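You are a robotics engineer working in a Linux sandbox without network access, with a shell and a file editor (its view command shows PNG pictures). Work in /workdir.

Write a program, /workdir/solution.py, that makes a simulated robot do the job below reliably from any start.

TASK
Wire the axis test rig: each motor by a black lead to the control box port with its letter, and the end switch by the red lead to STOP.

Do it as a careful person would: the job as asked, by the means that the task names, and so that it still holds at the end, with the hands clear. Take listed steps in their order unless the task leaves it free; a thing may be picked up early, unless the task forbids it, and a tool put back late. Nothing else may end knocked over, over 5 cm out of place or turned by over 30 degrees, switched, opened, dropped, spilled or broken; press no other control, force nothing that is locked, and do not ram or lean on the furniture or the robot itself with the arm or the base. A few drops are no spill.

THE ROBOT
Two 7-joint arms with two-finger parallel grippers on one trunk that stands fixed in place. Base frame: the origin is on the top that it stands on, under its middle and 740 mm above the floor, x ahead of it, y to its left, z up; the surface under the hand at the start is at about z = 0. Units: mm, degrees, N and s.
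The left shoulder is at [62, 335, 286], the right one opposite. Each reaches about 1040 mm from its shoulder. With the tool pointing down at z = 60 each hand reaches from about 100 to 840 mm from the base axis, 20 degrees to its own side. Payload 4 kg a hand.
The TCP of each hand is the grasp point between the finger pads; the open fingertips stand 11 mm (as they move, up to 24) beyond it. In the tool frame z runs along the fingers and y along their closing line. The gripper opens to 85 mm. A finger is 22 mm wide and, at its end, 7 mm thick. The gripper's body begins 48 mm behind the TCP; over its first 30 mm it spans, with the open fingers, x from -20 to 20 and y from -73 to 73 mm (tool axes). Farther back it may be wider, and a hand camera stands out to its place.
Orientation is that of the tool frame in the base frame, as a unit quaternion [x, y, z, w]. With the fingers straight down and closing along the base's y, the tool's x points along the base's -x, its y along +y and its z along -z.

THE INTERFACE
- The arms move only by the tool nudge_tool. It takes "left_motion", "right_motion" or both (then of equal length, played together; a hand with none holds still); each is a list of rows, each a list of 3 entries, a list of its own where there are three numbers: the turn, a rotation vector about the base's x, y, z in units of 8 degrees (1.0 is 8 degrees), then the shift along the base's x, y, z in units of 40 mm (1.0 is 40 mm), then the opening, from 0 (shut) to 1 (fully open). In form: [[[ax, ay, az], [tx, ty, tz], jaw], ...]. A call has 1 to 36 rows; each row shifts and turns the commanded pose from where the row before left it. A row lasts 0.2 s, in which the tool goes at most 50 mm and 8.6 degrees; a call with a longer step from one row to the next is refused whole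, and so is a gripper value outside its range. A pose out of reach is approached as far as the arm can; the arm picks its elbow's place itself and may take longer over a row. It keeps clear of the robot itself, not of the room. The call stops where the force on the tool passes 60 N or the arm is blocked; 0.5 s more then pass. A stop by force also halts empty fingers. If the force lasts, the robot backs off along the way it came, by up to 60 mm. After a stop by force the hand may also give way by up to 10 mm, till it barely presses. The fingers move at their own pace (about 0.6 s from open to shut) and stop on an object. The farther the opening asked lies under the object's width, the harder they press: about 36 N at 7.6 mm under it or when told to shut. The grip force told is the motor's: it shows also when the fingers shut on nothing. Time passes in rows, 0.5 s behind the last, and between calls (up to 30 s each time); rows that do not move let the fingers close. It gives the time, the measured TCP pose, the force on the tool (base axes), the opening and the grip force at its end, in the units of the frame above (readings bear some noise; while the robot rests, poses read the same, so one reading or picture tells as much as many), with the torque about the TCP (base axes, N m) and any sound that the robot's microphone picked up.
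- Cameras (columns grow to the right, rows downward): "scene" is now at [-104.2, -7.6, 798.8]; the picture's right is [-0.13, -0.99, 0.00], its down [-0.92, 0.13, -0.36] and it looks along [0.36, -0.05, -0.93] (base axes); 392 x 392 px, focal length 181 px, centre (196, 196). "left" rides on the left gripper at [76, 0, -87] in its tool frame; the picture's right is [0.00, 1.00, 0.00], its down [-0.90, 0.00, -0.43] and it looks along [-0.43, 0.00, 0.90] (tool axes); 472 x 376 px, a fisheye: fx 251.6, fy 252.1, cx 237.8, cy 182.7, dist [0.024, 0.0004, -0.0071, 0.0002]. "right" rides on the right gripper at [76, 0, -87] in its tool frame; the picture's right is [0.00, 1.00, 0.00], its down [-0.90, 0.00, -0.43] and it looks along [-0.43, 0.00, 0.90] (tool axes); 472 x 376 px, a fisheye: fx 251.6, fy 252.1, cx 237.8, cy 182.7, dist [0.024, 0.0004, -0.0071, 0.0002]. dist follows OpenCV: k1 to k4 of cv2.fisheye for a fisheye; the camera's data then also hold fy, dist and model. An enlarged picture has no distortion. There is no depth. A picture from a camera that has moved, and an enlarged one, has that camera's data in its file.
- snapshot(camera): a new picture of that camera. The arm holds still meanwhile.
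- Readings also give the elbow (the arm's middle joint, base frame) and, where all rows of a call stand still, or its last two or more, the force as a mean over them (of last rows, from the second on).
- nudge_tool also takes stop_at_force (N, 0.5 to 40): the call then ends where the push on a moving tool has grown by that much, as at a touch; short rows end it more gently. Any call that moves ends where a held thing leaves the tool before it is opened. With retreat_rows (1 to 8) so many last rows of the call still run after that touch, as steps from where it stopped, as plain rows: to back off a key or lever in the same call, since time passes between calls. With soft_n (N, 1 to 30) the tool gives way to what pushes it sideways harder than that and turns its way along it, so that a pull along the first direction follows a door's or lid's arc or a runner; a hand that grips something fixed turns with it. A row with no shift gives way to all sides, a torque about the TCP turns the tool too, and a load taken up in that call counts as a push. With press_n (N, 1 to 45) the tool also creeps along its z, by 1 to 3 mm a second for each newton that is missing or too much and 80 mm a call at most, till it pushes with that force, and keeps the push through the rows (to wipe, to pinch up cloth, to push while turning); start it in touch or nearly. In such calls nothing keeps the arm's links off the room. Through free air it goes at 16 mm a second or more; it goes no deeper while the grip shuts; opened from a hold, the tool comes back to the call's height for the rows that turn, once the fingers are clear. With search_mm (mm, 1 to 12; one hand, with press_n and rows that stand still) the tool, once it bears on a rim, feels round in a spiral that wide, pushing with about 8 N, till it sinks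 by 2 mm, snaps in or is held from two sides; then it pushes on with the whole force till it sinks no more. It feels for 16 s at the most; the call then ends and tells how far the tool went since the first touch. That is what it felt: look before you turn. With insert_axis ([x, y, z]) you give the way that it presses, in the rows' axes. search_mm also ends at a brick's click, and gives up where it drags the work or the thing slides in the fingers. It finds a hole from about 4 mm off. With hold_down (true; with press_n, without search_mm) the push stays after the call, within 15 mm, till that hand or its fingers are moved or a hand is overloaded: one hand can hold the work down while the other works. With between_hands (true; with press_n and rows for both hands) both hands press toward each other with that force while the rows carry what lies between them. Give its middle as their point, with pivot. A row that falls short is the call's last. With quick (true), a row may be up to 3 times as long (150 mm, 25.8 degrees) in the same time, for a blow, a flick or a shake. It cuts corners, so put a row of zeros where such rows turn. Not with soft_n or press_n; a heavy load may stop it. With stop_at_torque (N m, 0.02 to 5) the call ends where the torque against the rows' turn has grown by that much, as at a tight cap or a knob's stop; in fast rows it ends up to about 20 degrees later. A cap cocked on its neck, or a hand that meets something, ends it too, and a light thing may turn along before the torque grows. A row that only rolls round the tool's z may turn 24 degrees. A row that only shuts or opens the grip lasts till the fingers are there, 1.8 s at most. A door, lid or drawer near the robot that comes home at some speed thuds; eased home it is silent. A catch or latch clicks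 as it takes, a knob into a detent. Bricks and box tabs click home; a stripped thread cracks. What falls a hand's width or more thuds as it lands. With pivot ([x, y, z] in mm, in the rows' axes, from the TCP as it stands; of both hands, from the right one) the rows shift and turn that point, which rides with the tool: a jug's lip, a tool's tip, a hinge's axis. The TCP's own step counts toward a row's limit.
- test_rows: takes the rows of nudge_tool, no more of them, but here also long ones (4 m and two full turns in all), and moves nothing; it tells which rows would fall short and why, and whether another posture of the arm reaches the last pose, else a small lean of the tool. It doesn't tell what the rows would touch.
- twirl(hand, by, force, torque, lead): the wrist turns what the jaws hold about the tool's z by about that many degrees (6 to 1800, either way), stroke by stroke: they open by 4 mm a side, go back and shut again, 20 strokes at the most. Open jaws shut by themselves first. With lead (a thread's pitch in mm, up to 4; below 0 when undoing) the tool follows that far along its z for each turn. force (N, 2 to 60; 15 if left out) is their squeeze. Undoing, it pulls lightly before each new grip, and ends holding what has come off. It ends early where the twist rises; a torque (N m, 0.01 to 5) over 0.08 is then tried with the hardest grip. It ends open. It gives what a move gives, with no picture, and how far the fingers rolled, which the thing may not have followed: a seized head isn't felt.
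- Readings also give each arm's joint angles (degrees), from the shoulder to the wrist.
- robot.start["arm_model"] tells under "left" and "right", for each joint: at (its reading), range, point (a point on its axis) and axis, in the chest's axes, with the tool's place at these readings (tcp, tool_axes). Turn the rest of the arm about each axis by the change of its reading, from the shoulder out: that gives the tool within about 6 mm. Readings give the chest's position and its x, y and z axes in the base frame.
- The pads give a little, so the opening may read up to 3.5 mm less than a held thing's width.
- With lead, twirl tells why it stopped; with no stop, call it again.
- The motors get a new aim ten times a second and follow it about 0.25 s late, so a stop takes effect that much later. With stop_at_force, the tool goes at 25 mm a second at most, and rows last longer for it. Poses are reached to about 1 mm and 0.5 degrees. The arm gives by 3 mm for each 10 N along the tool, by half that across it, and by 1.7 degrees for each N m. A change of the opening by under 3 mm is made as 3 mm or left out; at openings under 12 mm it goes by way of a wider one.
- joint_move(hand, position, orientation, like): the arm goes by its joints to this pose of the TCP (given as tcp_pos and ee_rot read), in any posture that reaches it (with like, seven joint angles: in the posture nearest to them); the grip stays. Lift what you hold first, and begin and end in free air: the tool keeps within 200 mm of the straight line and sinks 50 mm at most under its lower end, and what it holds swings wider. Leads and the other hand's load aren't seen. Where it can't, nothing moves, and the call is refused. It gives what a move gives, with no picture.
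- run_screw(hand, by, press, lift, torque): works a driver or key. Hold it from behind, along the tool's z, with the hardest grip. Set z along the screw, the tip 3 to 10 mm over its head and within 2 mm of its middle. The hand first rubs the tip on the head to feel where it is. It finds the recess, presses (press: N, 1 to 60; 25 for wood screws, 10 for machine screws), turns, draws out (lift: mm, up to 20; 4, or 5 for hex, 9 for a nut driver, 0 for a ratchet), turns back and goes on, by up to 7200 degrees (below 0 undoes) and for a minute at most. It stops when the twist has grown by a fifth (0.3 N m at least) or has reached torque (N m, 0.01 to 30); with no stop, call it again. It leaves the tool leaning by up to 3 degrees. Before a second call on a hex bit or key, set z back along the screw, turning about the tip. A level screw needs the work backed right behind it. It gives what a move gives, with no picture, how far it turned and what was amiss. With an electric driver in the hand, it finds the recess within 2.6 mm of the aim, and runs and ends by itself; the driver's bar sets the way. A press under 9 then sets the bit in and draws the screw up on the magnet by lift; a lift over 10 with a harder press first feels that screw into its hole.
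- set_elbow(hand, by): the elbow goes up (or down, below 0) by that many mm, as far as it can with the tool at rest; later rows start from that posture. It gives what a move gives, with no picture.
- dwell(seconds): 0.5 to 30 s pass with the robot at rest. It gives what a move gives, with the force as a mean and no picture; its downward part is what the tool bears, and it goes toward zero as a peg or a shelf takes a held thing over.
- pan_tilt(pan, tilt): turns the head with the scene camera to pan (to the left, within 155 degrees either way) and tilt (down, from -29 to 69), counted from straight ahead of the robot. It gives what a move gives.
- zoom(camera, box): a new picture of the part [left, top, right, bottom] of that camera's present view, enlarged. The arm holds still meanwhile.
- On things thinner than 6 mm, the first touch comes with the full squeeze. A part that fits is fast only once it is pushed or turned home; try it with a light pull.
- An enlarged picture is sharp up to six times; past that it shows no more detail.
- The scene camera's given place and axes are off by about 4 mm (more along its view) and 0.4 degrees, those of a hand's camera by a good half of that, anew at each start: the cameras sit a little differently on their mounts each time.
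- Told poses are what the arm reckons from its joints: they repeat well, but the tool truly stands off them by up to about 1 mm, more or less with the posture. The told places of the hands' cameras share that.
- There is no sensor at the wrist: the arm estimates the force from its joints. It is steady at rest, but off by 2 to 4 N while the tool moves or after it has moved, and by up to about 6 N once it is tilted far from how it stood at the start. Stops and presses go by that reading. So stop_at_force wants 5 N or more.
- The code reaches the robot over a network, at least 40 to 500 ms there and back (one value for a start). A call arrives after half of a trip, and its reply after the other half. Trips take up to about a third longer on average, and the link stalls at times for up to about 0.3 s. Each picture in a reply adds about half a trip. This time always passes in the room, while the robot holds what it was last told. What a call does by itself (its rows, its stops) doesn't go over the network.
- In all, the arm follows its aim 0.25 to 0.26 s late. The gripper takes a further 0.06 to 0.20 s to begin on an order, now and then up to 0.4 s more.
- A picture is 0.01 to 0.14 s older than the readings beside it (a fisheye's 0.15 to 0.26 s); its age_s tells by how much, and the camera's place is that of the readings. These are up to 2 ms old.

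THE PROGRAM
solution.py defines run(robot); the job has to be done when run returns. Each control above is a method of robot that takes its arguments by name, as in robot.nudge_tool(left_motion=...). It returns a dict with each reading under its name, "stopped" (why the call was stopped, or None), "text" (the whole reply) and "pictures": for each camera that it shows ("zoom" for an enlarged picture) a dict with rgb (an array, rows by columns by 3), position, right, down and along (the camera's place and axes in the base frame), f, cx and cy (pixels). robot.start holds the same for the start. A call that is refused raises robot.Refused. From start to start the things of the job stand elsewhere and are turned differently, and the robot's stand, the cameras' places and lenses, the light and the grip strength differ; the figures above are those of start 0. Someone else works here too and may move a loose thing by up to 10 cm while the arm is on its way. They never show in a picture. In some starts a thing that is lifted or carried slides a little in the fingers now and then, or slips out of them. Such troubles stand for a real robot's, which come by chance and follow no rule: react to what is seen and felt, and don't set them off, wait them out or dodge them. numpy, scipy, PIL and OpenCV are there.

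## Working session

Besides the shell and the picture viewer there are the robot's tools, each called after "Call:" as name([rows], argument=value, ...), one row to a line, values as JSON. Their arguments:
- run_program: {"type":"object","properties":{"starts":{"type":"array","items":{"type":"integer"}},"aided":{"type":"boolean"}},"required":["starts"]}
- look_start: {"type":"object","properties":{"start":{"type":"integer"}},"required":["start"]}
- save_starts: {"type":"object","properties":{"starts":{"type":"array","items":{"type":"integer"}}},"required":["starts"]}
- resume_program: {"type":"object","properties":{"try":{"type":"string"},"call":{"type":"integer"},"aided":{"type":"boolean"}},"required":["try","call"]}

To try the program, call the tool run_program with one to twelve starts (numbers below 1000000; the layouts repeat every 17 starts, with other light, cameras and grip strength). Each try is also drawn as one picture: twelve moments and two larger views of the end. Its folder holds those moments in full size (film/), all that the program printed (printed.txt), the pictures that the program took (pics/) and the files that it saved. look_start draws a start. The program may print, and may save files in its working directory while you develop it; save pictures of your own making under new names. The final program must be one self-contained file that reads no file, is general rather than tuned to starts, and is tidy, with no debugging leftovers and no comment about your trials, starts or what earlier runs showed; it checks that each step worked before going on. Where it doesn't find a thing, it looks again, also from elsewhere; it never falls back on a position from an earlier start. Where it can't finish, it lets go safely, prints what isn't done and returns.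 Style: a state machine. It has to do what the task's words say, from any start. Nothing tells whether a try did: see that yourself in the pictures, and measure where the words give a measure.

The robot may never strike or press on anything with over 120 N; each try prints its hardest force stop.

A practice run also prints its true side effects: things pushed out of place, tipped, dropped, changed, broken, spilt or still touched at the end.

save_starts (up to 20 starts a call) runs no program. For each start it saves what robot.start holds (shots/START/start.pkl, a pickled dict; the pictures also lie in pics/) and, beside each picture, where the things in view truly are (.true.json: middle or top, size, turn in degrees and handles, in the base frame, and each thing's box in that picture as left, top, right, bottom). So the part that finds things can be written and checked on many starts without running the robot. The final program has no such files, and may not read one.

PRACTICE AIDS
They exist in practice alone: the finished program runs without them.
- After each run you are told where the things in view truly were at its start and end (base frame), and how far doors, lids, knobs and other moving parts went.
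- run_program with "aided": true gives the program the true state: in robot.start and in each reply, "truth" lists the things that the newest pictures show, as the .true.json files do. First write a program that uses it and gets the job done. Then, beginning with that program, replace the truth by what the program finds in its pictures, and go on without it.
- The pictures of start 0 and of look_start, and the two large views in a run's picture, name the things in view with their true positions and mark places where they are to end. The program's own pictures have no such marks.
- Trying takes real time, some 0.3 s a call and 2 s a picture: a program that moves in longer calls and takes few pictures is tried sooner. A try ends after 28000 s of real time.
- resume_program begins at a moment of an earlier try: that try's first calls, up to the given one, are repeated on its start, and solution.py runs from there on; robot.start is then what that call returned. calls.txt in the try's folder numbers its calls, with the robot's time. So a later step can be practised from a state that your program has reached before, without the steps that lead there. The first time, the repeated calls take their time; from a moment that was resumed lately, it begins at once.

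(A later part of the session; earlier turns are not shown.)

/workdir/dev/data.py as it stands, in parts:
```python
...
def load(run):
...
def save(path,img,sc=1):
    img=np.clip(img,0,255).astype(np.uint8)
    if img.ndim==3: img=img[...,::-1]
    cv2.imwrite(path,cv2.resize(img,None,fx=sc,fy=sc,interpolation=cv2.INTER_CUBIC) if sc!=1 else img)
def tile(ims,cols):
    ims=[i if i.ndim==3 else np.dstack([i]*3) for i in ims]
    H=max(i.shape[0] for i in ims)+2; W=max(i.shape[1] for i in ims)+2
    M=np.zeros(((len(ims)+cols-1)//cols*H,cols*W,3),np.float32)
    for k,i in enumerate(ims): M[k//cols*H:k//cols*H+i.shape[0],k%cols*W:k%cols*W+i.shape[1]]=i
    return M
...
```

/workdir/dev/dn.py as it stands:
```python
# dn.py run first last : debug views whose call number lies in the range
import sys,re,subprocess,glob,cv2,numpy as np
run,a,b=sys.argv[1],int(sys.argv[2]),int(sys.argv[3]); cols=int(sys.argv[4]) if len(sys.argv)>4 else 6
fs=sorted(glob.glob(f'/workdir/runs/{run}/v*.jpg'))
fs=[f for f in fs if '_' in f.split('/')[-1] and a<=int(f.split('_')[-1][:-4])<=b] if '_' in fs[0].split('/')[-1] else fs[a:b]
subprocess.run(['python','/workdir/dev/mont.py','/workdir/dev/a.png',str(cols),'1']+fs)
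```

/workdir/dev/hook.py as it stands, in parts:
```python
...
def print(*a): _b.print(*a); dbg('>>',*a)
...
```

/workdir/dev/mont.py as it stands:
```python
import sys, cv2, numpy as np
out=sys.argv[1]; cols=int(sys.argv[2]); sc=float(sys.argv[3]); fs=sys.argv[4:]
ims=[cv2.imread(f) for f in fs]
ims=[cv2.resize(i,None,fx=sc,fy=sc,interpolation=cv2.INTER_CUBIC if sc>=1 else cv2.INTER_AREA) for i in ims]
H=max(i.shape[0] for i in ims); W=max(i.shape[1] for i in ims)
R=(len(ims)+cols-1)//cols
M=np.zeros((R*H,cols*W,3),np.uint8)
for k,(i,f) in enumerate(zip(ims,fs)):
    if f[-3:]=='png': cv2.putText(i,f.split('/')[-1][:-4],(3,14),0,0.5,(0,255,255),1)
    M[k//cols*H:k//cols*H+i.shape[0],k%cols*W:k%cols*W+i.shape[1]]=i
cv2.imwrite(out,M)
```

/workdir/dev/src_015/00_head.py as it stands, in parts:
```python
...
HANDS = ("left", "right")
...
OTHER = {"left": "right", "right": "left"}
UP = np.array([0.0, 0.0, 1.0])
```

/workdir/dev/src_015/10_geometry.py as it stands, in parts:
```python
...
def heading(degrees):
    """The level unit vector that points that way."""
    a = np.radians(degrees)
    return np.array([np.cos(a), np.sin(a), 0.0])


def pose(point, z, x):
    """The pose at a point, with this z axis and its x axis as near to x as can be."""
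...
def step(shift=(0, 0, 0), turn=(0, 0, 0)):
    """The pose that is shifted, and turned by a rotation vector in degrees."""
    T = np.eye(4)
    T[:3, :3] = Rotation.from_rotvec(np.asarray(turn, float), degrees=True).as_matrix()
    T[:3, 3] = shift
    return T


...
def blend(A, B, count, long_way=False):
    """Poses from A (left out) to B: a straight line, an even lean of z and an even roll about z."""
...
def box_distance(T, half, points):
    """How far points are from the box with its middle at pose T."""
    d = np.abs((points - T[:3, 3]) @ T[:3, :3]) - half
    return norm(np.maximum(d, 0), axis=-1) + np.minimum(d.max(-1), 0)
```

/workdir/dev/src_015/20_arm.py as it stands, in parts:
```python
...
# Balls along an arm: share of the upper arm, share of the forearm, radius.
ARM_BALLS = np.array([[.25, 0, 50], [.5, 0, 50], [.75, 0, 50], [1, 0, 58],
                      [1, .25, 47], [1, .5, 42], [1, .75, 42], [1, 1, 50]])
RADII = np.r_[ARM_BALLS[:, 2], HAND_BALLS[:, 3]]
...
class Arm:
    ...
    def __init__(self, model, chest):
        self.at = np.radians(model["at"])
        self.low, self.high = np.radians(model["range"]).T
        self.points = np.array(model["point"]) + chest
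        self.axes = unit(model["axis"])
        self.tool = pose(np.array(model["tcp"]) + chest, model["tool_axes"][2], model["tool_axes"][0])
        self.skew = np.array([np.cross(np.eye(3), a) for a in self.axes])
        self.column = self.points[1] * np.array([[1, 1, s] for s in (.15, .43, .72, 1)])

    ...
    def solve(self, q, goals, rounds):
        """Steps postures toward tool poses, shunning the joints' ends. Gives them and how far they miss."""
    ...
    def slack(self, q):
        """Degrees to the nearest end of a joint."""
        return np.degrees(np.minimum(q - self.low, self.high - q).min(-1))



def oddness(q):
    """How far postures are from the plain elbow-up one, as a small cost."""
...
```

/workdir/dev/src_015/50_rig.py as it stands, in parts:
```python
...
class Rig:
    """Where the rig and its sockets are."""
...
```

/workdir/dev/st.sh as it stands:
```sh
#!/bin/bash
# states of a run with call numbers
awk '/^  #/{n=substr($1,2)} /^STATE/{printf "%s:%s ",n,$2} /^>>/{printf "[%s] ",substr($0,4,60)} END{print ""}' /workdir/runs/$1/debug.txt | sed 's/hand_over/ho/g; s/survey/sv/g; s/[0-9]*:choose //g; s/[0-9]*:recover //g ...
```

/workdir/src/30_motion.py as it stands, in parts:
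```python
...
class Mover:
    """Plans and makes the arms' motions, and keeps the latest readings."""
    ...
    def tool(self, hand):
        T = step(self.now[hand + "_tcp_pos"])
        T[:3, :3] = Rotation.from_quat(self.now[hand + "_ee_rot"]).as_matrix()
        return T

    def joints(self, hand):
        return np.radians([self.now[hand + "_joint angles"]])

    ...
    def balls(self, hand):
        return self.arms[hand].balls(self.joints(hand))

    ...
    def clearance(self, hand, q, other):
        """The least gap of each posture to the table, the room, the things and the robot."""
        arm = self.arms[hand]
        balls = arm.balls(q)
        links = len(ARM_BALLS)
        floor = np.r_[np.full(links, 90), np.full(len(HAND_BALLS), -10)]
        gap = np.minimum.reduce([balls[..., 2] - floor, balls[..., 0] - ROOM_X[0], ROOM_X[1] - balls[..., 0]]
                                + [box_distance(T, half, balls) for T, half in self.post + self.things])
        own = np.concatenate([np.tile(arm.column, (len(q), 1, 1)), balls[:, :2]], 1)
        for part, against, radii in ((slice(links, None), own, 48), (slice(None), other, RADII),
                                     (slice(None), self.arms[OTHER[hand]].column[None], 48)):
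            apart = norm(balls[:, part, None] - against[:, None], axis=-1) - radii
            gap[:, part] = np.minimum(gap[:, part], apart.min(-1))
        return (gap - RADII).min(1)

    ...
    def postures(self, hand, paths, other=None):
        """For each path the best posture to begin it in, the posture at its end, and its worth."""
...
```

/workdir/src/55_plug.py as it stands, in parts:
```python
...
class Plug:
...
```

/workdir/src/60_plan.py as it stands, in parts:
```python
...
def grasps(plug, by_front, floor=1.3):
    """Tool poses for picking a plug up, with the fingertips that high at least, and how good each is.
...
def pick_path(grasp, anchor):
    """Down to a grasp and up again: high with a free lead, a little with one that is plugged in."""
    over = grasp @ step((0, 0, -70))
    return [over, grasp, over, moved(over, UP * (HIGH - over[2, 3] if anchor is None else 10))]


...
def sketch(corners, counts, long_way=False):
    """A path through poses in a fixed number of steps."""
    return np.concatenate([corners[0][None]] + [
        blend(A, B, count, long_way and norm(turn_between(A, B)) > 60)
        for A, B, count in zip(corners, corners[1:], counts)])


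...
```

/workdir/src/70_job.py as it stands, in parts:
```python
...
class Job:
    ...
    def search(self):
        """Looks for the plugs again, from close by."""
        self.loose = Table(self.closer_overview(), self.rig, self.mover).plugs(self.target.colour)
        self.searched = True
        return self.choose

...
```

```bash
cd /workdir; grep -E "PULL|TRUE|stopped|>>" runs/019_start1/debug.txt; sed -n 10,22p runs/019_start1/debug.txt; python dev/mont.py dev/a.png 4 1.5 runs/019_start1/v*.jpg
```

```text
TRUE [([159.0, -7.0, 390.0], 148.0, 89), ([151.0, 10.0, 302.0], -7.0, 58)]
TRUE [([321.0, -83.0, 41.0], -91.0, 60), ([340.0, -149.0, 11.0], -171.0, 62)]
PULL 103.80214290464987 [-2.3 -0.4  1.4] [ 1.7  0.9 -0.9]
PULL 128.05409498615296 [-1.2 -0.5  1.3] [ 1.6  1.6 -0.7]
PULL 152.90536243498963 [-1.2  0.2  1.5] [ 1.5  0.3 -1.1]
PULL 178.1274242893625 [ 0.7 -1.1  1.6] [ 1.4  0.4 -1.1]
PULL 203.23825192431156 [ 0.4 -1.3  1.7] [ 1.3  0.9 -0.8]
PULL 227.34035793630625 [-2.1 -2.6  2. ] [ 1.2  1.3 -0.6]
PULL 252.3970217823703 [-1.9 -2.5  1.8] [-0.3  1.  -0.9]
  #31 nudge l {'stop_at_force': 8} t798.0 p[326.8, 21.3, 50.5] F[-2.0, -1.9, 0.7] w12.8 q[-9, 52, -51, 134, -34, -10, -48] ['stopped in row 3 (left hand): the force on the tool changed by as much']
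PULL 258.9001612858204 [-2.  -1.8  0.7] [-0.2  1.2 -0.9]
TRUE [([318.0, -26.0, 42.0], -91.0, 60), ([337.0, -229.0, 10.0], 41.0, 104)]
TRUE [([318.0, -86.0, 402.0], -91.0, 60), ([300.0, -160.0, 226.0], 25.0, 70)]
>> cpu 0.3 calls 46
  #4 zoom scene
TRUE [([321.0, -83.0, 41.0], -91.0, 60), ([340.0, -149.0, 11.0], -171.0, 62)]
  #5 joint r  t768.4 p[340.3, -219.4, 273.5] F[2.3, -0.5, -0.2] w85.3 q[18, -1, 12, 116, -17, 64, -170] 
  #6 nudge r  t769.8 p[339.1, -173.0, 97.8] F[2.2, -0.7, 0.1] w85.3 q[16, 21, 2, 132, -35, 27, -154] 
  #7 test right every row is in reach
  #8 dwell r  t770.9 p[339.5, -172.7, 98.3] F[2.4, -0.4, 0.5] w85.3 q[16, 21, 2, 133, -35, 27, -154] 
  #9 zoom right
  #10 nudge r  t772.3 p[339.4, -172.7, 98.2] F[2.4, -0.4, 0.4] w27.5 q[16, 21, 2, 133, -35, 27, -154] 
  #11 nudge r {'stop_at_force': 9} t775.7 p[340.0, -153.8, 30.2] F[2.0, -0.4, -1.3] w27.5 q[11, 34, -11, 134, -47, 11, -144] 
  #12 nudge r  t776.9 p[340.0, -153.8, 30.1] F[2.0, -0.6, -1.3] w12.8 q[11, 34, -11, 134, -47, 11, -144] 
  #13 dwell r  t778.0 p[340.0, -153.8, 30.1] F[2.0, -0.5, -1.3] w12.8 q[11, 34, -11, 134, -47, 11, -144] 
  #14 zoom right
  #15 nudge r {'stop_at_force': 8} t779.8 p[340.0, -179.1, 38.2] F[1.6, 0.9, -1.0] w12.8 q[7, 32, -9, 135, -46, 13, -141] 
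```

View /workdir/dev/a.png

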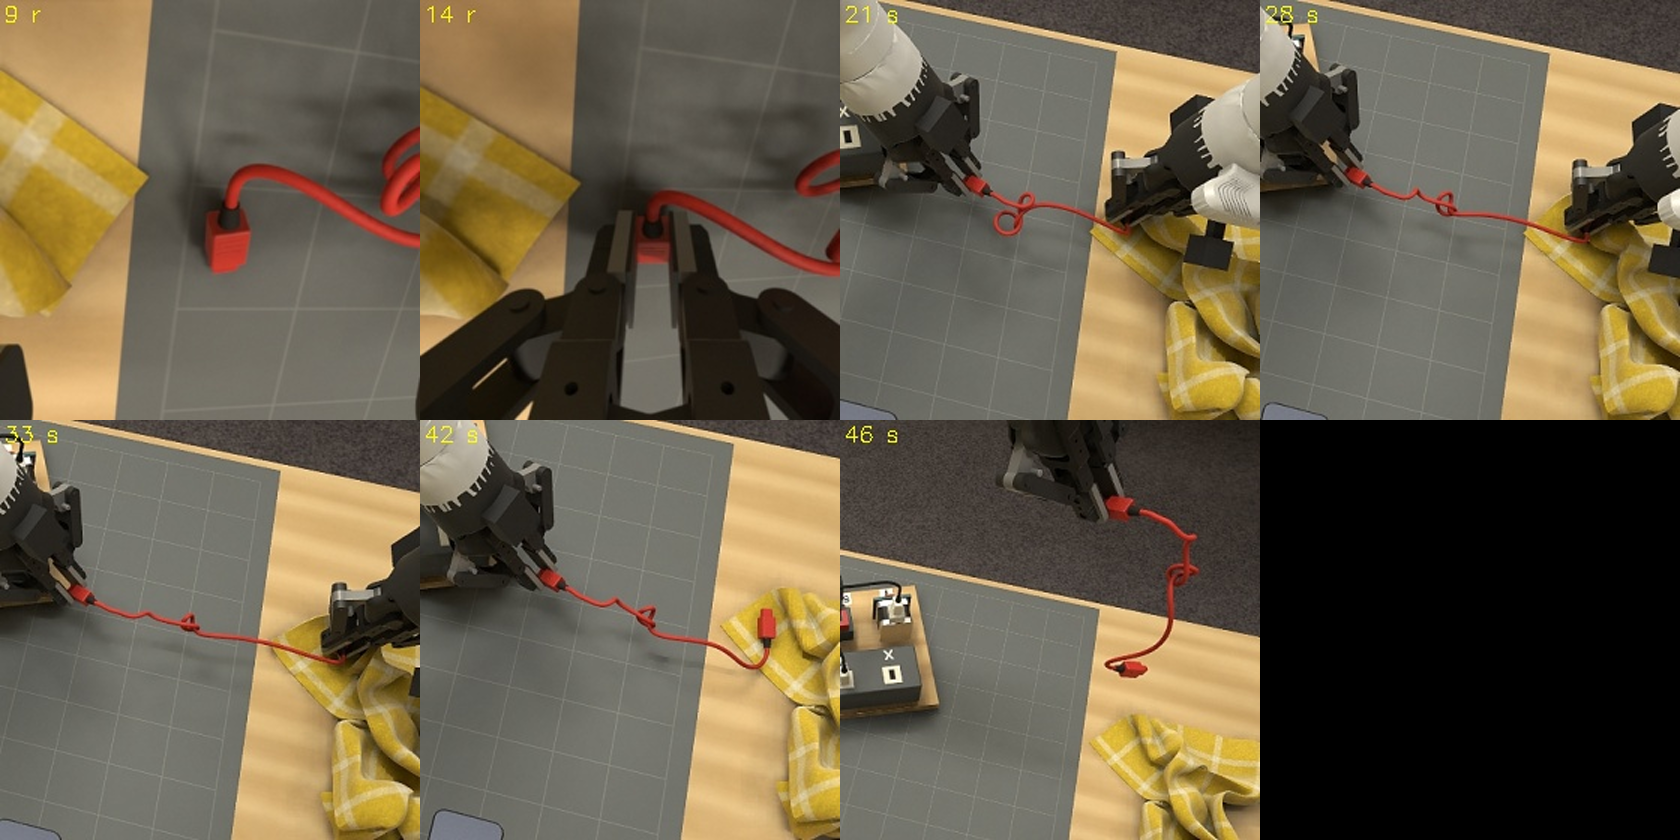

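```bash
cd /workdir; ls shots/0 shots/0/pics; python - <<'P'
import json,glob
for s in range(17):
    T={}
    for f in glob.glob(f'shots/{s}/pics/*.true.json'):
        d=json.load(open(f)); d=d if isinstance(d,list) else d.get('things',d)
        for t in d:
            if 'lead' in t['name'] or t['name']=='axis test rig': T[(t['name'][:3],tuple(t['centre']))]=t
    print(s,[(k[0],[int(x) for x in k[1]],[int(x) for x in t.get('size',[])] if k[0]!='axi' else t.get('yaw')) for k,t in sorted(T.items())])
P
```

```text
shots/0:
pics
start.pkl

shots/0/pics:
000_left.json
000_left.png
000_left.true.json
000_right.json
000_right.png
000_right.true.json
000_scene.json
000_scene.png
000_scene.true.json
0 [('axi', [354, -158, 34], 101.0), ('bla', [5, -199, 14], []), ('bla', [63, -110, 11], []), ('bla', [419, 231, 6], []), ('red', [178, -171, 13], [])]
1 [('axi', [364, 182, 34], 112.0), ('bla', [-31, 189, 17], []), ('bla', [49, 176, 17], []), ('bla', [475, 512, 5], []), ('red', [173, 21, 11], [])]
2 [('axi', [356, -159, 34], 70.0), ('bla', [-61, -150, 6], []), ('bla', [78, -122, 21], []), ('bla', [360, 83, 4], []), ('red', [178, -135, 13], [])]
3 [('axi', [196, 37, 34], -85.0), ('bla', [6, -234, 5], []), ('bla', [466, -12, 5], []), ('bla', [503, 7, 11], []), ('red', [347, 47, 16], [])]
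4 [('axi', [180, 6, 34], -93.0), ('bla', [-4, -225, 10], []), ('bla', [435, 142, 8], []), ('bla', [518, 123, 5], []), ('red', [403, 58, 9], [])]
5 [('axi', [189, 51, 34], -80.0), ('bla', [20, -217, 7], []), ('bla', [437, 81, 12], []), ('bla', [577, 97, 16], []), ('red', [396, 142, 4], [])]
6 [('axi', [185, 72, 34], -79.0), ('bla', [74, -174, 3], []), ('bla', [437, 83, 7], []), ('bla', [552, -8, 4], []), ('red', [351, 45, 8], [])]
7 [('axi', [178, 52, 34], -83.0), ('bla', [0, -119, 12], []), ('bla', [450, 257, 15], []), ('bla', [573, 120, 4], []), ('red', [363, 201, 10], [])]
8 [('axi', [192, 108, 34], -88.0), ('bla', [-15, -176, 8], []), ('bla', [445, 131, 12], []), ('bla', [532, 47, 14], []), ('red', [336, 8, 13], [])]
9 [('axi', [345, -158, 34], 119.0), ('bla', [-27, -183, 16], []), ('bla', [96, -166, 12], []), ('bla', [309, 166, 15], []), ('red', [165, -211, 17], [])]
10 [('axi', [172, 19, 34], -87.0), ('bla', [42, -194, 8], []), ('bla', [385, 130, 6], []), ('bla', [437, 176, 5], []), ('red', [321, 157, 5], [])]
11 [('axi', [213, 56, 34], -100.0), ('bla', [46, -198, 4], []), ('bla', [432, 193, 7], []), ('bla', [518, 170, 6], []), ('red', [364, 109, 5], [])]
12 [('axi', [204, 47, 34], -85.0), ('bla', [174, -165, 4], []), ('bla', [436, 80, 5], []), ('bla', [519, -19, 6], []), ('red', [378, 8, 5], [])]
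13 [('axi', [202, 81, 34], -77.0), ('bla', [95, -185, 12], []), ('bla', [443, 181, 14], []), ('bla', [475, 126, 9], []), ('red', [308, 272, 12], [])]
14 [('axi', [191, 4, 34], -100.0), ('bla', [165, -240, 9], []), ('bla', [414, 25, 10], []), ('bla', [499, 112, 5], []), ('red', [345, 158, 5], [])]
15 [('axi', [167, 56, 34], -85.0), ('bla', [145, -220, 16], []), ('bla', [443, 181, 6], []), ('bla', [502, 164, 19], []), ('red', [343, 78, 5], [])]
16 [('axi', [195, 88, 34], -74.0), ('bla', [56, -228, 4], []), ('bla', [439, 124, 6], []), ('bla', [530, 118, 5], []), ('red', [307, 287, 10], [])]
```

```bash
cd /workdir; dev/st.sh 017_start4 | fold -w 200; grep -n "PICK\|REFUSED\|PLUGS" runs/017_start4/debug.txt | tail -32 | cut -c1-260; grep -c slipped runs/01[57]*/debug.txt
```

```text
:find_rig 53:sv 61:me 69:pu 79:pr 84:ho 102:carry 111:aim 114:in 122:rel 126:sv 137:me 145:pu 155:pr 160:ho 178:carry 180:aim 183:in 191:rel 195:sv 206:me 214:pu 224:pr 228:ho 246:carry 255:aim 258:in
 265:rel 269:sv 280:me 288:pu 298:pr 303:ho 321:carry 323:aim 326:in 334:rel 338:sv 349:me 357:pu 367:pr 372:ho 390:carry 399:aim 402:in 409:rel 413:sv 423:me 431:pu 441:pr 446:ho 464:carry 466:aim 46
9:in 475:rel 479:sv 489:me [me: no way for the left arm: it found no way there; not] 492:sv 499:me [me: the left arm did not arrive (out of reach)] 507:sv 515:me [me: no way for the left arm: it found
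 no way there; not] 517:sv 524:me [me: the left arm did not arrive (out of reach)] 531:sv 539:me [me: no way for the left arm: it found no way there; not] 541:sv 548:me [me: the left arm did not arriv
e (out of reach)] 555:sv 563:me [me: no way for the left arm: it found no way there; not] 565:sv 572:me [me: no way for the left arm: it found no way there; not] 574:sv 581:me [me: no way for the left
 arm: it found no way there; not] [Not done: 2 plugs are not in their sockets.] [cpu 175.6 calls 583] 
275:PLUGS [([79.0, -215.0], 0.99), ([456.0, 238.0], 0.97), ([416.0, 241.0], 0.96), ([86.0, -254.0], 0.94), ([16.0, 26.0], 0.55)]
276:PICK left [455.5 238.    5.5] 0.8534247931435728 True
375:PLUGS [([79.0, -215.0], 1.0), ([90.0, -254.0], 0.99), ([358.0, -116.0], 0.78)]
376:PICK left [ 358.  -116.     5.5] 0.8817285212048404 True
470:PLUGS [([392.0, 157.0], 1.0), ([355.0, 145.0], 0.99)]
471:PICK left [392.5 157.    5.5] 0.9435357675836329 True
570:PLUGS [([362.0, -106.0], 0.99)]
571:PICK right [ 362.5 -105.5    5.5] 0.6020165436219485 True
662:PLUGS [([80.0, -215.0], 1.0), ([90.0, -252.0], 0.98), ([16.0, 26.0], 0.53)]
663:PICK left [  80.5 -215.     5.5] 0.45061107993818994 True
667:  #492 joint_move REFUSED it found no way there; nothing moved
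681:PLUGS [([80.0, -215.0], 1.0), ([90.0, -252.0], 0.97), ([16.0, 26.0], 0.52)]
682:PICK left [  89.5 -252.5    5.5] -0.1419397625792041 True
706:PLUGS [([79.0, -215.0], 1.0), ([90.0, -252.0], 0.97), ([16.0, 26.0], 0.53)]
707:PICK left [  79.  -215.     5.5] 0.3031888792469213 True
710:  #517 joint_move REFUSED it found no way there; nothing moved
724:PLUGS [([79.0, -215.0], 1.0), ([90.0, -252.0], 0.97), ([16.0, 26.0], 0.54)]
725:PICK left [  89.5 -252.5    5.5] -0.3028760746776159 True
748:PLUGS [([80.0, -214.0], 1.0), ([90.0, -252.0], 0.94), ([16.0, 26.0], 0.5)]
749:PICK left [  80.5 -213.5    5.5] 0.41356394338331537 True
752:  #541 joint_move REFUSED it found no way there; nothing moved
766:PLUGS [([79.0, -215.0], 1.0), ([90.0, -252.0], 0.95), ([16.0, 26.0], 0.54)]
767:PICK left [  89.5 -252.5    5.5] -0.14342585620100168 True
790:PLUGS [([79.0, -215.0], 1.0), ([86.0, -254.0], 0.97), ([16.0, 26.0], 0.52)]
791:PICK left [  79.  -215.     5.5] 2.010302827337468 False
794:  #565 joint_move REFUSED it found no way there; nothing moved
808:PLUGS [([79.0, -215.0], 0.98), ([86.0, -254.0], 0.97), ([16.0, 26.0], 0.5)]
809:PICK left [  86.5 -254.     5.5] 1.144714241016811 False
812:  #574 joint_move REFUSED it found no way there; nothing moved
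826:PLUGS [([79.0, -215.0], 1.0), ([86.0, -254.0], 0.99), ([16.0, 26.0], 0.58)]
827:PICK left [  79.  -215.     5.5] 2.160217604109667 False
830:  #583 joint_move REFUSED it found no way there; nothing moved
runs/015_start10/debug.txt:0
runs/015_start13/debug.txt:0
runs/015_start3/debug.txt:0
runs/015_start4/debug.txt:0
runs/015_start5/debug.txt:0
runs/015_start7/debug.txt:0
runs/017_start0/debug.txt:0
runs/017_start1/debug.txt:0
runs/017_start13/debug.txt:0
runs/017_start3/debug.txt:0
runs/017_start4/debug.txt:0
runs/017_start5/debug.txt:0
```

```bash
cd /workdir; dev/st.sh 017_start5 | fold -w 200; grep -n -B14 "closed to 0" runs/017_start5/debug.txt | cut -c1-220
```

```text
:find_rig 48:sv 56:me 64:pu 74:pr 79:ho 97:carry 106:aim 109:in 117:rel 121:sv 132:me 140:pu 150:pr 155:ho 173:carry 175:aim 178:in 188:rel 192:sv 202:me 210:pu 220:pr 225:ho 242:carry 251:aim 254:in 
262:rel 266:sv 277:me 285:pu 298:pr 303:ho 321:carry 323:aim 326:in 335:rel 339:sv 349:me 357:pu 367:pr 372:ho 390:carry 400:aim 403:in 410:rel 414:sv 425:me 433:pu 443:pr 448:ho 466:carry 468:aim 471
:in 478:rel 482:sv 493:me 501:pu 511:pr 516:ho 534:carry 543:aim 546:in 554:rel 569:sv 580:me 588:pu [pu: the fingers closed to 0.0 mm, not on the plug alone] 606:sv 614:me 622:pu [pu: the fingers clo
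sed to 0.0 mm, not on the plug alone] 640:sv 648:me 656:pu 666:pr 671:ho 689:carry 691:aim 694:in 702:rel 717:sv 728:find_rig 772:look_over 779:inspect [All leads are wired.] [cpu 207.5 calls 816] 
790-  #587 zoom left
791-  #588 nudge l  t1253.5 p[371.5, 106.8, 94.6] F[-0.5, 2.8, -0.1] w85.3 q[19, 30, -23, 115, 18, 38, -53] 
792-FIT lying 0.9864864864864865 [  0.4  -0.1   0.9   0.1  -1.   -0.2   0.9   0.2  -0.4 361.9 109.9   6.1]
793-STATE pick_up
794-  #589 test left every row is in reach
795-  #590 nudge l  t1256.7 p[408.1, 102.4, 91.6] F[1.8, 1.2, 0.9] w85.3 q[14, 50, -24, 83, 9, 75, -47] 
796-  #591 test left every row is in reach
797-  #592 dwell r  t1258.1 p[379.7, -499.0, 339.2] F[-0.5, 1.1, -2.3] w85.3 q[-22, 7, 7, 93, -1, 81, 29] 
798-  #593 zoom left
799-FIT again 0.8987341772151899 [ 0.1 -0.1 -0. ]
800-  #594 nudge l  t1260.1 p[408.1, 102.5, 91.4] F[1.9, 1.2, 1.0] w25.2 q[14, 50, -24, 83, 9, 75, -47] 
801-  #595 nudge l {'stop_at_force': 9} t1262.9 p[386.2, 106.0, 44.2] F[0.9, 1.8, -0.1] w25.2 q[15, 52, -23, 89, 10, 67, -48] 
802-  #596 nudge l {'stop_at_force': 9} t1264.6 p[377.4, 107.9, 28.4] F[-0.4, 0.1, 0.9] w25.2 q[15, 53, -23, 92, 10, 63, -48] 
803-  #597 nudge l  t1265.9 p[377.6, 108.2, 28.4] F[-0.2, 0.7, 1.2] w0.0 q[15, 53, -23, 91, 10, 63, -48] 
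804:>> pick_up: the fingers closed to 0.0 mm, not on the plug alone
--
836-  #621 zoom right
837-  #622 nudge r  t1306.0 p[368.5, 119.5, 97.7] F[-2.0, 0.8, -2.7] w85.3 q[44, 46, -20, 82, 18, 56, -59] 
838-FIT lying 1.0 [  0.4   0.1   0.9   0.3  -1.   -0.    0.9   0.2  -0.5 356.3 118.    5.7]
839-STATE pick_up
840-  #623 test right every row is in reach
841-  #624 nudge r  t1308.8 p[404.0, 128.3, 92.3] F[-0.6, 0.6, -0.7] w85.3 q[38, 68, -27, 40, 7, 95, -38] 
842-  #625 test right every row is in reach
843-  #626 dwell r  t1310.3 p[404.0, 128.3, 92.4] F[-0.4, 0.8, -0.6] w85.3 q[38, 68, -27, 40, 8, 95, -38] 
844-  #627 zoom right
845-FIT again 0.9746835443037974 [-0.2  0.4  0.1]
846-  #628 nudge r  t1312.2 p[404.0, 128.3, 92.2] F[-0.4, 0.9, -0.6] w24.8 q[38, 68, -27, 40, 8, 95, -38] 
847-  #629 nudge r {'stop_at_force': 9} t1315.1 p[381.4, 123.5, 45.3] F[0.2, -1.5, -1.5] w24.8 q[37, 68, -26, 50, 7, 86, -39] 
848-  #630 nudge r {'stop_at_force': 9} t1316.6 p[373.3, 122.7, 29.1] F[0.1, 0.6, -1.8] w24.8 q[37, 69, -28, 52, 9, 83, -40] 
849-  #631 nudge r  t1318.0 p[373.3, 122.9, 29.2] F[0.1, 0.6, -1.8] w0.0 q[37, 69, -28, 52, 9, 83, -40] 
850:>> pick_up: the fingers closed to 0.0 mm, not on the plug alone
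```

```bash
cd /workdir; python dev/dn.py 017_start5 580 660 6; python - <<'P'
exec(open('/workdir/dev/data.py').read())
start,pics,fixes=load('017_start5')
ims=[]
for p in pics:
    if 580<=p.n<=665 and p.camera!='scene':
        print(p.n,p.camera,[(t['centre'],t['yaw'],t['tilt']) for t in p.truth if t['name']=='motor plug' and t['centre'][2]<40])
        ims.append(cv2.resize(np.sqrt(p.rgb/255)*255,(400,400)))
save('dev/a.png',tile(ims,3))
P
sed -n 660,705p runs/017_start4/debug.txt | cut -c1-200
```

```text
584 left [([352.0, 109.0, 10.0], -170.0, 64)]
587 left [([352.0, 109.0, 10.0], -170.0, 64)]
593 left [([352.0, 109.0, 10.0], -170.0, 64)]
618 right [([347.0, 115.0, 10.0], -164.0, 63)]
621 right [([347.0, 115.0, 10.0], -164.0, 63)]
627 right [([347.0, 115.0, 10.0], -164.0, 63)]
652 left [([345.0, 120.0, 10.0], -160.0, 62)]
655 left [([345.0, 120.0, 10.0], -160.0, 62)]
661 left [([345.0, 120.0, 10.0], -160.0, 62)]
TARGET [-90.  67.  56.] [(np.float64(0.0), array([451.6,  82.6,   0. ])), (np.float64(-0.06440349608702767), array([436.3,  14.8,   0. ])), (np.float64(-0.08487433824276253), array([442.9, 151.5,   0.
STATE choose
PLUGS [([80.0, -215.0], 1.0), ([90.0, -252.0], 0.98), ([16.0, 26.0], 0.53)]
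PICK left [  80.5 -215.     5.5] 0.45061107993818994 True
STATE measure
  #490 test left left hand would fall short: row 18, 19, 20, 21, 22, 23 (row 18: the arm would meet the other arm; short by 8.0 mm and 1.0 degrees; another posture of the arm reaches the 
  #491 test left left hand would fall short: row 18, 19, 20, 21, 22, 23 (row 18: the arm would meet the other arm; short by 8.0 mm and 1.0 degrees; another posture of the arm reaches the 
  #492 joint_move REFUSED it found no way there; nothing moved
>> measure: no way for the left arm: it found no way there; nothing moved
STATE recover
STATE survey
  #493 zoom scene
  #494 zoom scene
  #495 zoom scene
  #496 zoom scene
  #497 zoom scene
  #498 zoom scene
BOX (array([-2.4, -3.2]), np.float64(-0.7442083134124499))
  #499 zoom scene
TARGET [-90.  67.  56.] [(np.float64(0.0), array([451.6,  82.6,   0. ])), (np.float64(-0.06440074535595436), array([436.3,  14.8,   0. ])), (np.float64(-0.08487433824276253), array([442.9, 151.5,   0.
STATE choose
PLUGS [([80.0, -215.0], 1.0), ([90.0, -252.0], 0.97), ([16.0, 26.0], 0.52)]
PICK left [  89.5 -252.5    5.5] -0.1419397625792041 True
STATE measure
  #500 test left left hand would fall short: row 20, 21, 22, 23 (row 20: the arm would meet the other arm; short by 20.0 mm and 0.0 degrees; another posture of the arm reaches the last po
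  #501 test left left hand would fall short: row 20, 21, 22, 23 (row 20: the arm would meet the other arm; short by 20.0 mm and 0.0 degrees; another posture of the arm reaches the last po
  #502 joint l  t1164.3 p[118.1, -247.2, 279.8] F[-0.5, -0.1, 0.9] w85.2 q[77, 39, -5, 55, -6, 85, -90] 
  #503 nudge l  t1165.6 p[118.2, -247.7, 227.2] F[-0.7, 0.8, 0.1] w85.2 q[77, 41, -5, 62, -6, 77, -89] ['left hand out of reach, approached as far as the arm can: row 2 (row 2: the arm would meet the 
>> measure: the left arm did not arrive (out of reach)
STATE recover
  #504 test left every row is in reach
  #505 nudge l {'stop_at_force': 6} t1169.2 p[118.4, -247.1, 280.6] F[-0.5, 0.4, 0.6] w85.2 q[77, 39, -5, 55, -6, 85, -90] 
  #506 test left every row is in reach
  #507 nudge l  t1174.9 p[379.5, 498.7, 340.4] F[-0.2, 0.5, -0.2] w85.2 q[20, 9, 56, 94, -8, 81, -97] 
STATE survey
  #508 dwell r  t1176.3 p[380.0, -499.6, 339.7] F[0.3, 0.9, -1.0] w85.2 q[-16, 7, 14, 93, -2, 80, -15] 
  #509 zoom scene
  #510 zoom scene
  #511 zoom scene
  #512 zoom scene
  #513 zoom scene
  #514 zoom scene
BOX (array([-2.4, -3.2]), np.float64(-0.7442083134124499))
  #515 zoom scene
TARGET [-90.  67.  56.] [(np.float64(0.0), array([451.6,  82.6,   0. ])), (np.float64(-0.060017696067299287), array([442.9, 151.5,   0. ])), (np.float64(-0.0910675535375996), array([436.3,  14.8,   0.
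STATE chooseTraceback (most recent call last):
  File "/workdir/dev/mont.py", line 5, in <module>
    H=max(i.shape[0] for i in ims); W=max(i.shape[1] for i in ims)
ValueError: max() iterable argument is empty
```

View /workdir/dev/a.png

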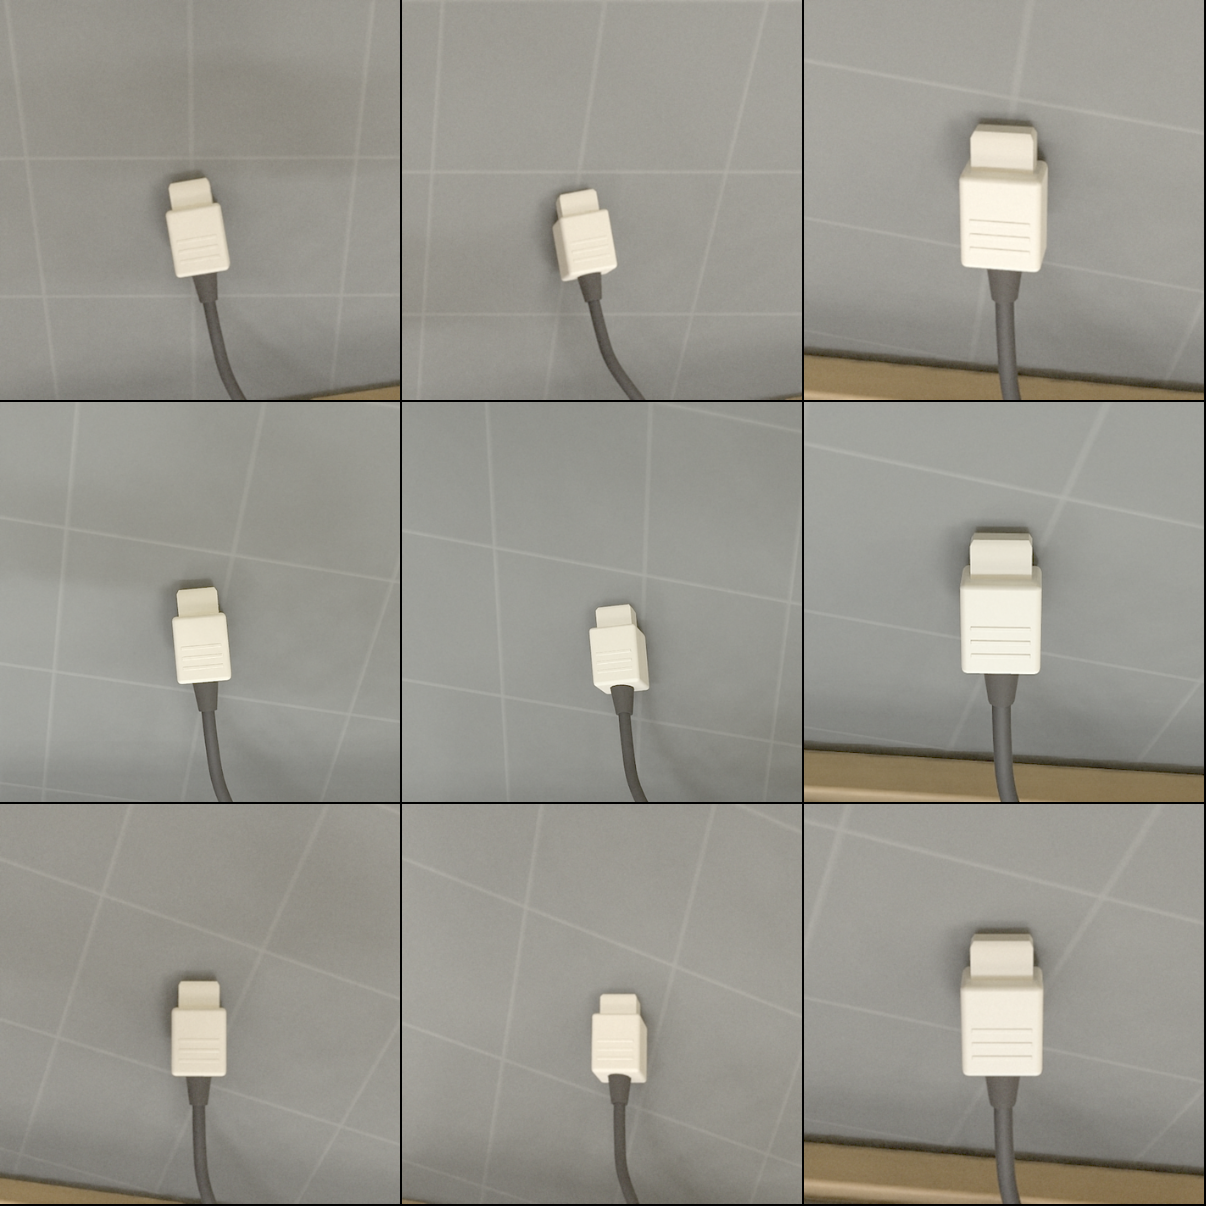

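```bash
cd /workdir; cat runs/01[2-7]*/debug.txt | grep -o "row [0-9]*: [^;]*;" | sed 's/row [0-9]*: //' | sort | uniq -c | sort -rn | head; python - <<'P'
import pickle
start,log=pickle.load(open('runs/017_start4/log.pkl','rb'))
for n in (490,500,503): print(log[n-1][2]['text'][-700:] if n!=503 else [l for l in log[n-1][2]['text'].split('\n') if 'reach' in l]); print()
print(start['arm_model']['right'])
P
```

```text
     16 the arm would meet the other arm;
     11 joint 6 at its end (1 is at the shoulder);
      2 joint 4 at its end (1 is at the shoulder);
      1 the arm would meet the robot's body;
      1 joint 4, 7 at its end (1 is at the shoulder);
left hand would fall short: row 18, 19, 20, 21, 22, 23 (row 18: the arm would meet the other arm; short by 8.0 mm and 1.0 degrees; another posture of the arm reaches the last pose)

left hand would fall short: row 20, 21, 22, 23 (row 20: the arm would meet the other arm; short by 20.0 mm and 0.0 degrees; another posture of the arm reaches the last pose)

['left hand out of reach, approached as far as the arm can: row 2 (row 2: the arm would meet the other arm; short by 22.0 mm and 0.0 degrees)']

{'at': [-33.38, 20.51, -73.49, 86.82, 19.65, 87.23, 140.07], 'range': [[-175.0, 175.0], [-126.0, 126.0], [-175.0, 175.0], [2.0, 145.0], [-175.0, 175.0], [-117.0, 117.0], [-175.0, 175.0]], 'point': [[60.0, -330.0, -128.3], [57.0, -334.5, 0.0], [115.1, -380.4, 197.1], [172.8, -416.3, 396.3], [328.5, -277.7, 388.5], [409.4, -209.5, 383.5], [409.4, -209.3, 216.0]], 'axis': [[0.0, 0.0, 1.0], [0.5502, 0.835, 0.0], [-0.2926, 0.1928, -0.9366], [-0.5934, 0.7314, 0.3359], [-0.7649, -0.6424, 0.0474], [-0.6431, 0.7658, 0.0], [-0.0008, -0.0006, 1.0]], 'slides': [False, False, False, False, False, False, False], 'tcp': [409.5, -209.2, 74.0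], 'tool_axes': [[-1.0, -0.0016, -0.0008], [-0.0016, 1.0, 0.0006], [0.0008, 0.0006, -1.0]]}
```

```bash
cd /workdir; cat > dev/t13.py <<'P'
exec(open('/workdir/dev/data.py').read())
import re,os
class R: pass
names=['u1','u2','u3','elb','f1','f2','f3','wr','tip','k+','k-','b78','b128','cam','c+','c-','back','w190','w250']
passed=[]
for run in sorted(glob.glob('/workdir/runs/01[257]_*')):
    start,log=pickle.load(open(run+'/log.pkl','rb'))
    r=R(); r.start=start; m=Mover(r)
    for n,(name,k,rep) in enumerate(log,1):
        if isinstance(rep,str): continue
        if name=='test_rows':
            h='left' if 'left_motion' in k else 'right'; T=m.tool(h); q=m.joints(h); arm=m.arms[h]
            f=re.search(r'\(row (\d+): ([^;]*);',rep['text'])
            ob=np.concatenate([m.balls(OTHER[h])[0],m.arms[OTHER[h]].column]); orad=np.r_[RADII,[48]*4]
            best=(999,)
            for i,row in enumerate(k[h+'_motion'],1):
                T2=step(turn=np.array(row[0])*8)@T; T2[:3,3]=T[:3,3]+np.array(row[1])*40
                for P in blend(T,T2,3): q,miss=arm.solve(q,P[None],3)
                T=T2
                d=norm(arm.balls(q)[0][:,None]-ob[None],axis=-1)-RADII[:,None]-orad
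                a,b=np.unravel_index(d.argmin(),d.shape); cur=(round(d.min()),names[a],(names+['c0','c1','c2','c3'])[b])
                if f and i==int(f[1]):
                    if 'other arm' in f[2] or 'body' in f[2]: print(os.path.basename(run),n,h,f[2][15:],cur,'before',best,re.search(r'short by [^;]*',rep['text'])[0],T[:3,3].round())
                    break
                best=min(best,cur)
            if not f: passed.append(best+(os.path.basename(run),n))
        elif 'left_tcp_pos' in rep: m.now=rep
for p in sorted(passed)[:25]: print(p)
P
python dev/t13.py
```

```text
017_start0 206 left eet the other arm (15, 'back', 'c3') before (9, 'back', 'u1') short by 22.0 mm and 0.0 degrees [  74. -209.  206.]
017_start4 490 left eet the other arm (30, 'k+', 'c3') before (71, 'k+', 'c3') short by 8.0 mm and 1.0 degrees [  95. -212.  280.]
017_start4 491 left eet the other arm (30, 'k+', 'c3') before (71, 'k+', 'c3') short by 8.0 mm and 1.0 degrees [  95. -212.  280.]
017_start4 500 left eet the other arm (22, 'back', 'c3') before (15, 'back', 'u1') short by 20.0 mm and 0.0 degrees [ 118. -247.  206.]
017_start4 501 left eet the other arm (22, 'back', 'c3') before (15, 'back', 'u1') short by 20.0 mm and 0.0 degrees [ 118. -247.  206.]
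017_start4 516 left eet the other arm (30, 'k+', 'c3') before (73, 'wr', 'u3') short by 8.0 mm and 1.0 degrees [  94. -212.  280.]
017_start4 525 left eet the other arm (23, 'back', 'c3') before (15, 'back', 'u1') short by 21.0 mm and 0.0 degrees [ 119. -247.  207.]
017_start4 540 left eet the other arm (32, 'k+', 'c3') before (75, 'wr', 'u3') short by 5.0 mm and 1.0 degrees [  95. -211.  280.]
017_start4 549 left eet the other arm (22, 'back', 'c3') before (15, 'back', 'u1') short by 22.0 mm and 0.0 degrees [ 118. -247.  206.]
017_start4 564 left eet the other arm (22, 'k+', 'c3') before (66, 'k+', 'c3') short by 18.0 mm and 3.0 degrees [  79. -215.  280.]
017_start4 573 left eet the other arm (16, 'back', 'u1') before (55, 'back', 'u1') short by 10.0 mm and 2.0 degrees [ 111. -250.  280.]
017_start4 582 left eet the other arm (22, 'k+', 'c3') before (66, 'k+', 'c3') short by 18.0 mm and 3.0 degrees [  79. -215.  280.]
(10, 'back', 'u1', '017_start0', 209)
(14, 'back', 'u1', '017_start4', 504)
(15, 'back', 'u1', '017_start4', 528)
(15, 'back', 'u1', '017_start4', 552)
(19, 'back', 'c2', '017_start0', 292)
(19, 'back', 'c2', '017_start0', 294)
(20, 'cam', 'c1', '017_start0', 475)
(23, 'c-', 'u1', '017_start4', 337)
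(25, 'tip', 'tip', '017_start1', 229)
(26, 'tip', 'tip', '017_start0', 494)
(26, 'tip', 'tip', '017_start1', 162)
(27, 'tip', 'tip', '017_start3', 564)
(27, 'tip', 'tip', '017_start4', 236)
(27, 'tip', 'tip', '017_start4', 380)
(28, 'tip', 'tip', '017_start0', 424)
(28, 'tip', 'tip', '017_start1', 397)
(28, 'tip', 'tip', '017_start3', 90)
(28, 'tip', 'tip', '017_start3', 423)
(28, 'tip', 'tip', '017_start4', 92)
(28, 'tip', 'tip', '017_start5', 233)
(28, 'tip', 'tip', '017_start5', 456)
(28, 'tip', 'tip', '017_start5', 524)
(29, 'cam', 'c2', '017_start0', 465)
(29, 'cam', 'c2', '017_start0', 473)
(29, 'tip', 'tip', '017_start0', 93)
```

```bash
cd /workdir; cp -r src dev/src_017; python - <<'P'
import re
p='src/20_arm.py'; s=open(p).read()
s=s.replace("ARM_BALLS = np.array([[.25, 0, 50],","ARM_BALLS = np.array([[0, 0, 78], [.25, 0, 58],")
s=s.replace("for s in (.15, .43, .72, 1)])","for s in (.15, .43, .72)])")
s=s.replace("q).min(-1))\n\n\n\ndef oddness","q).min(-1))\n\n\ndef oddness")
open(p,'w').write(s)
p='src/30_motion.py'; s=open(p).read()
s=s.replace("balls[:, :2]], 1)\n        for part, against, radii in ((slice(links, None), own, 48),","balls[:, :3]], 1)\n        for part, against, radii in ((slice(links, None), own, np.r_[48, 48, 48, RADII[:3]]),")
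open(p,'w').write(s)
P
cat > dev/t14.py <<'P'
exec(open('/workdir/dev/data.py').read())
class R: pass
start,log=pickle.load(open('/workdir/runs/017_start4/log.pkl','rb'))
r=R(); r.start=start; m=Mover(r); m.now=log[507][2]
rig=Rig(step((180,6,0),(0,0,-93)),3); m.things=[rig.body]
for y in (-100,-140,-180,-215,-250):
    line=''
    for x in (-60,-20,20,60,100,140,180):
        cell=''
        if box_distance(*rig.body,np.array([x,y,5.]))<15: line+='   rig       '; continue
        for hand in HANDS:
            for yaw in (0,45,90,135):
                plug=Plug('white',pose((x,y,5.5),heading(yaw),UP)@step((0,0,10)))
                poses,bonus=grasps(plug,False)
                paths=np.array([sketch(pick_path(T,None),(1,1,4)) for T in poses])
                _,_,w=m.postures(hand,paths)
                cell+=str(min(9,int((w>0).sum())))
            cell+=' '
        line+=cell+'|  '
    print(y,line,flush=True)
P
time python dev/t14.py
```

```text
-100 3235 0213 |  3325 0121 |  2101 0110 |  0000 0000 |     rig          rig          rig       
-140 4627 1302 |  9847 7543 |  5602 2200 |  0000 0000 |     rig          rig          rig       
-180 7955 2421 |  9644 3141 |  9761 2121 |  0520 1020 |  0030 0000 |  0050 0000 |  0060 0020 |  
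-215 6852 0203 |  8531 2222 |  6846 0221 |  4756 0202 |  4858 0200 |  3986 4222 |  3688 4426 |  
-250 3531 0000 |  3232 0000 |  0322 0120 |  2532 0010 |  4652 1300 |  6756 2212 |  8988 6335 |  
real	0m12.672s
user	0m12.551s
sys	0m0.324s
```

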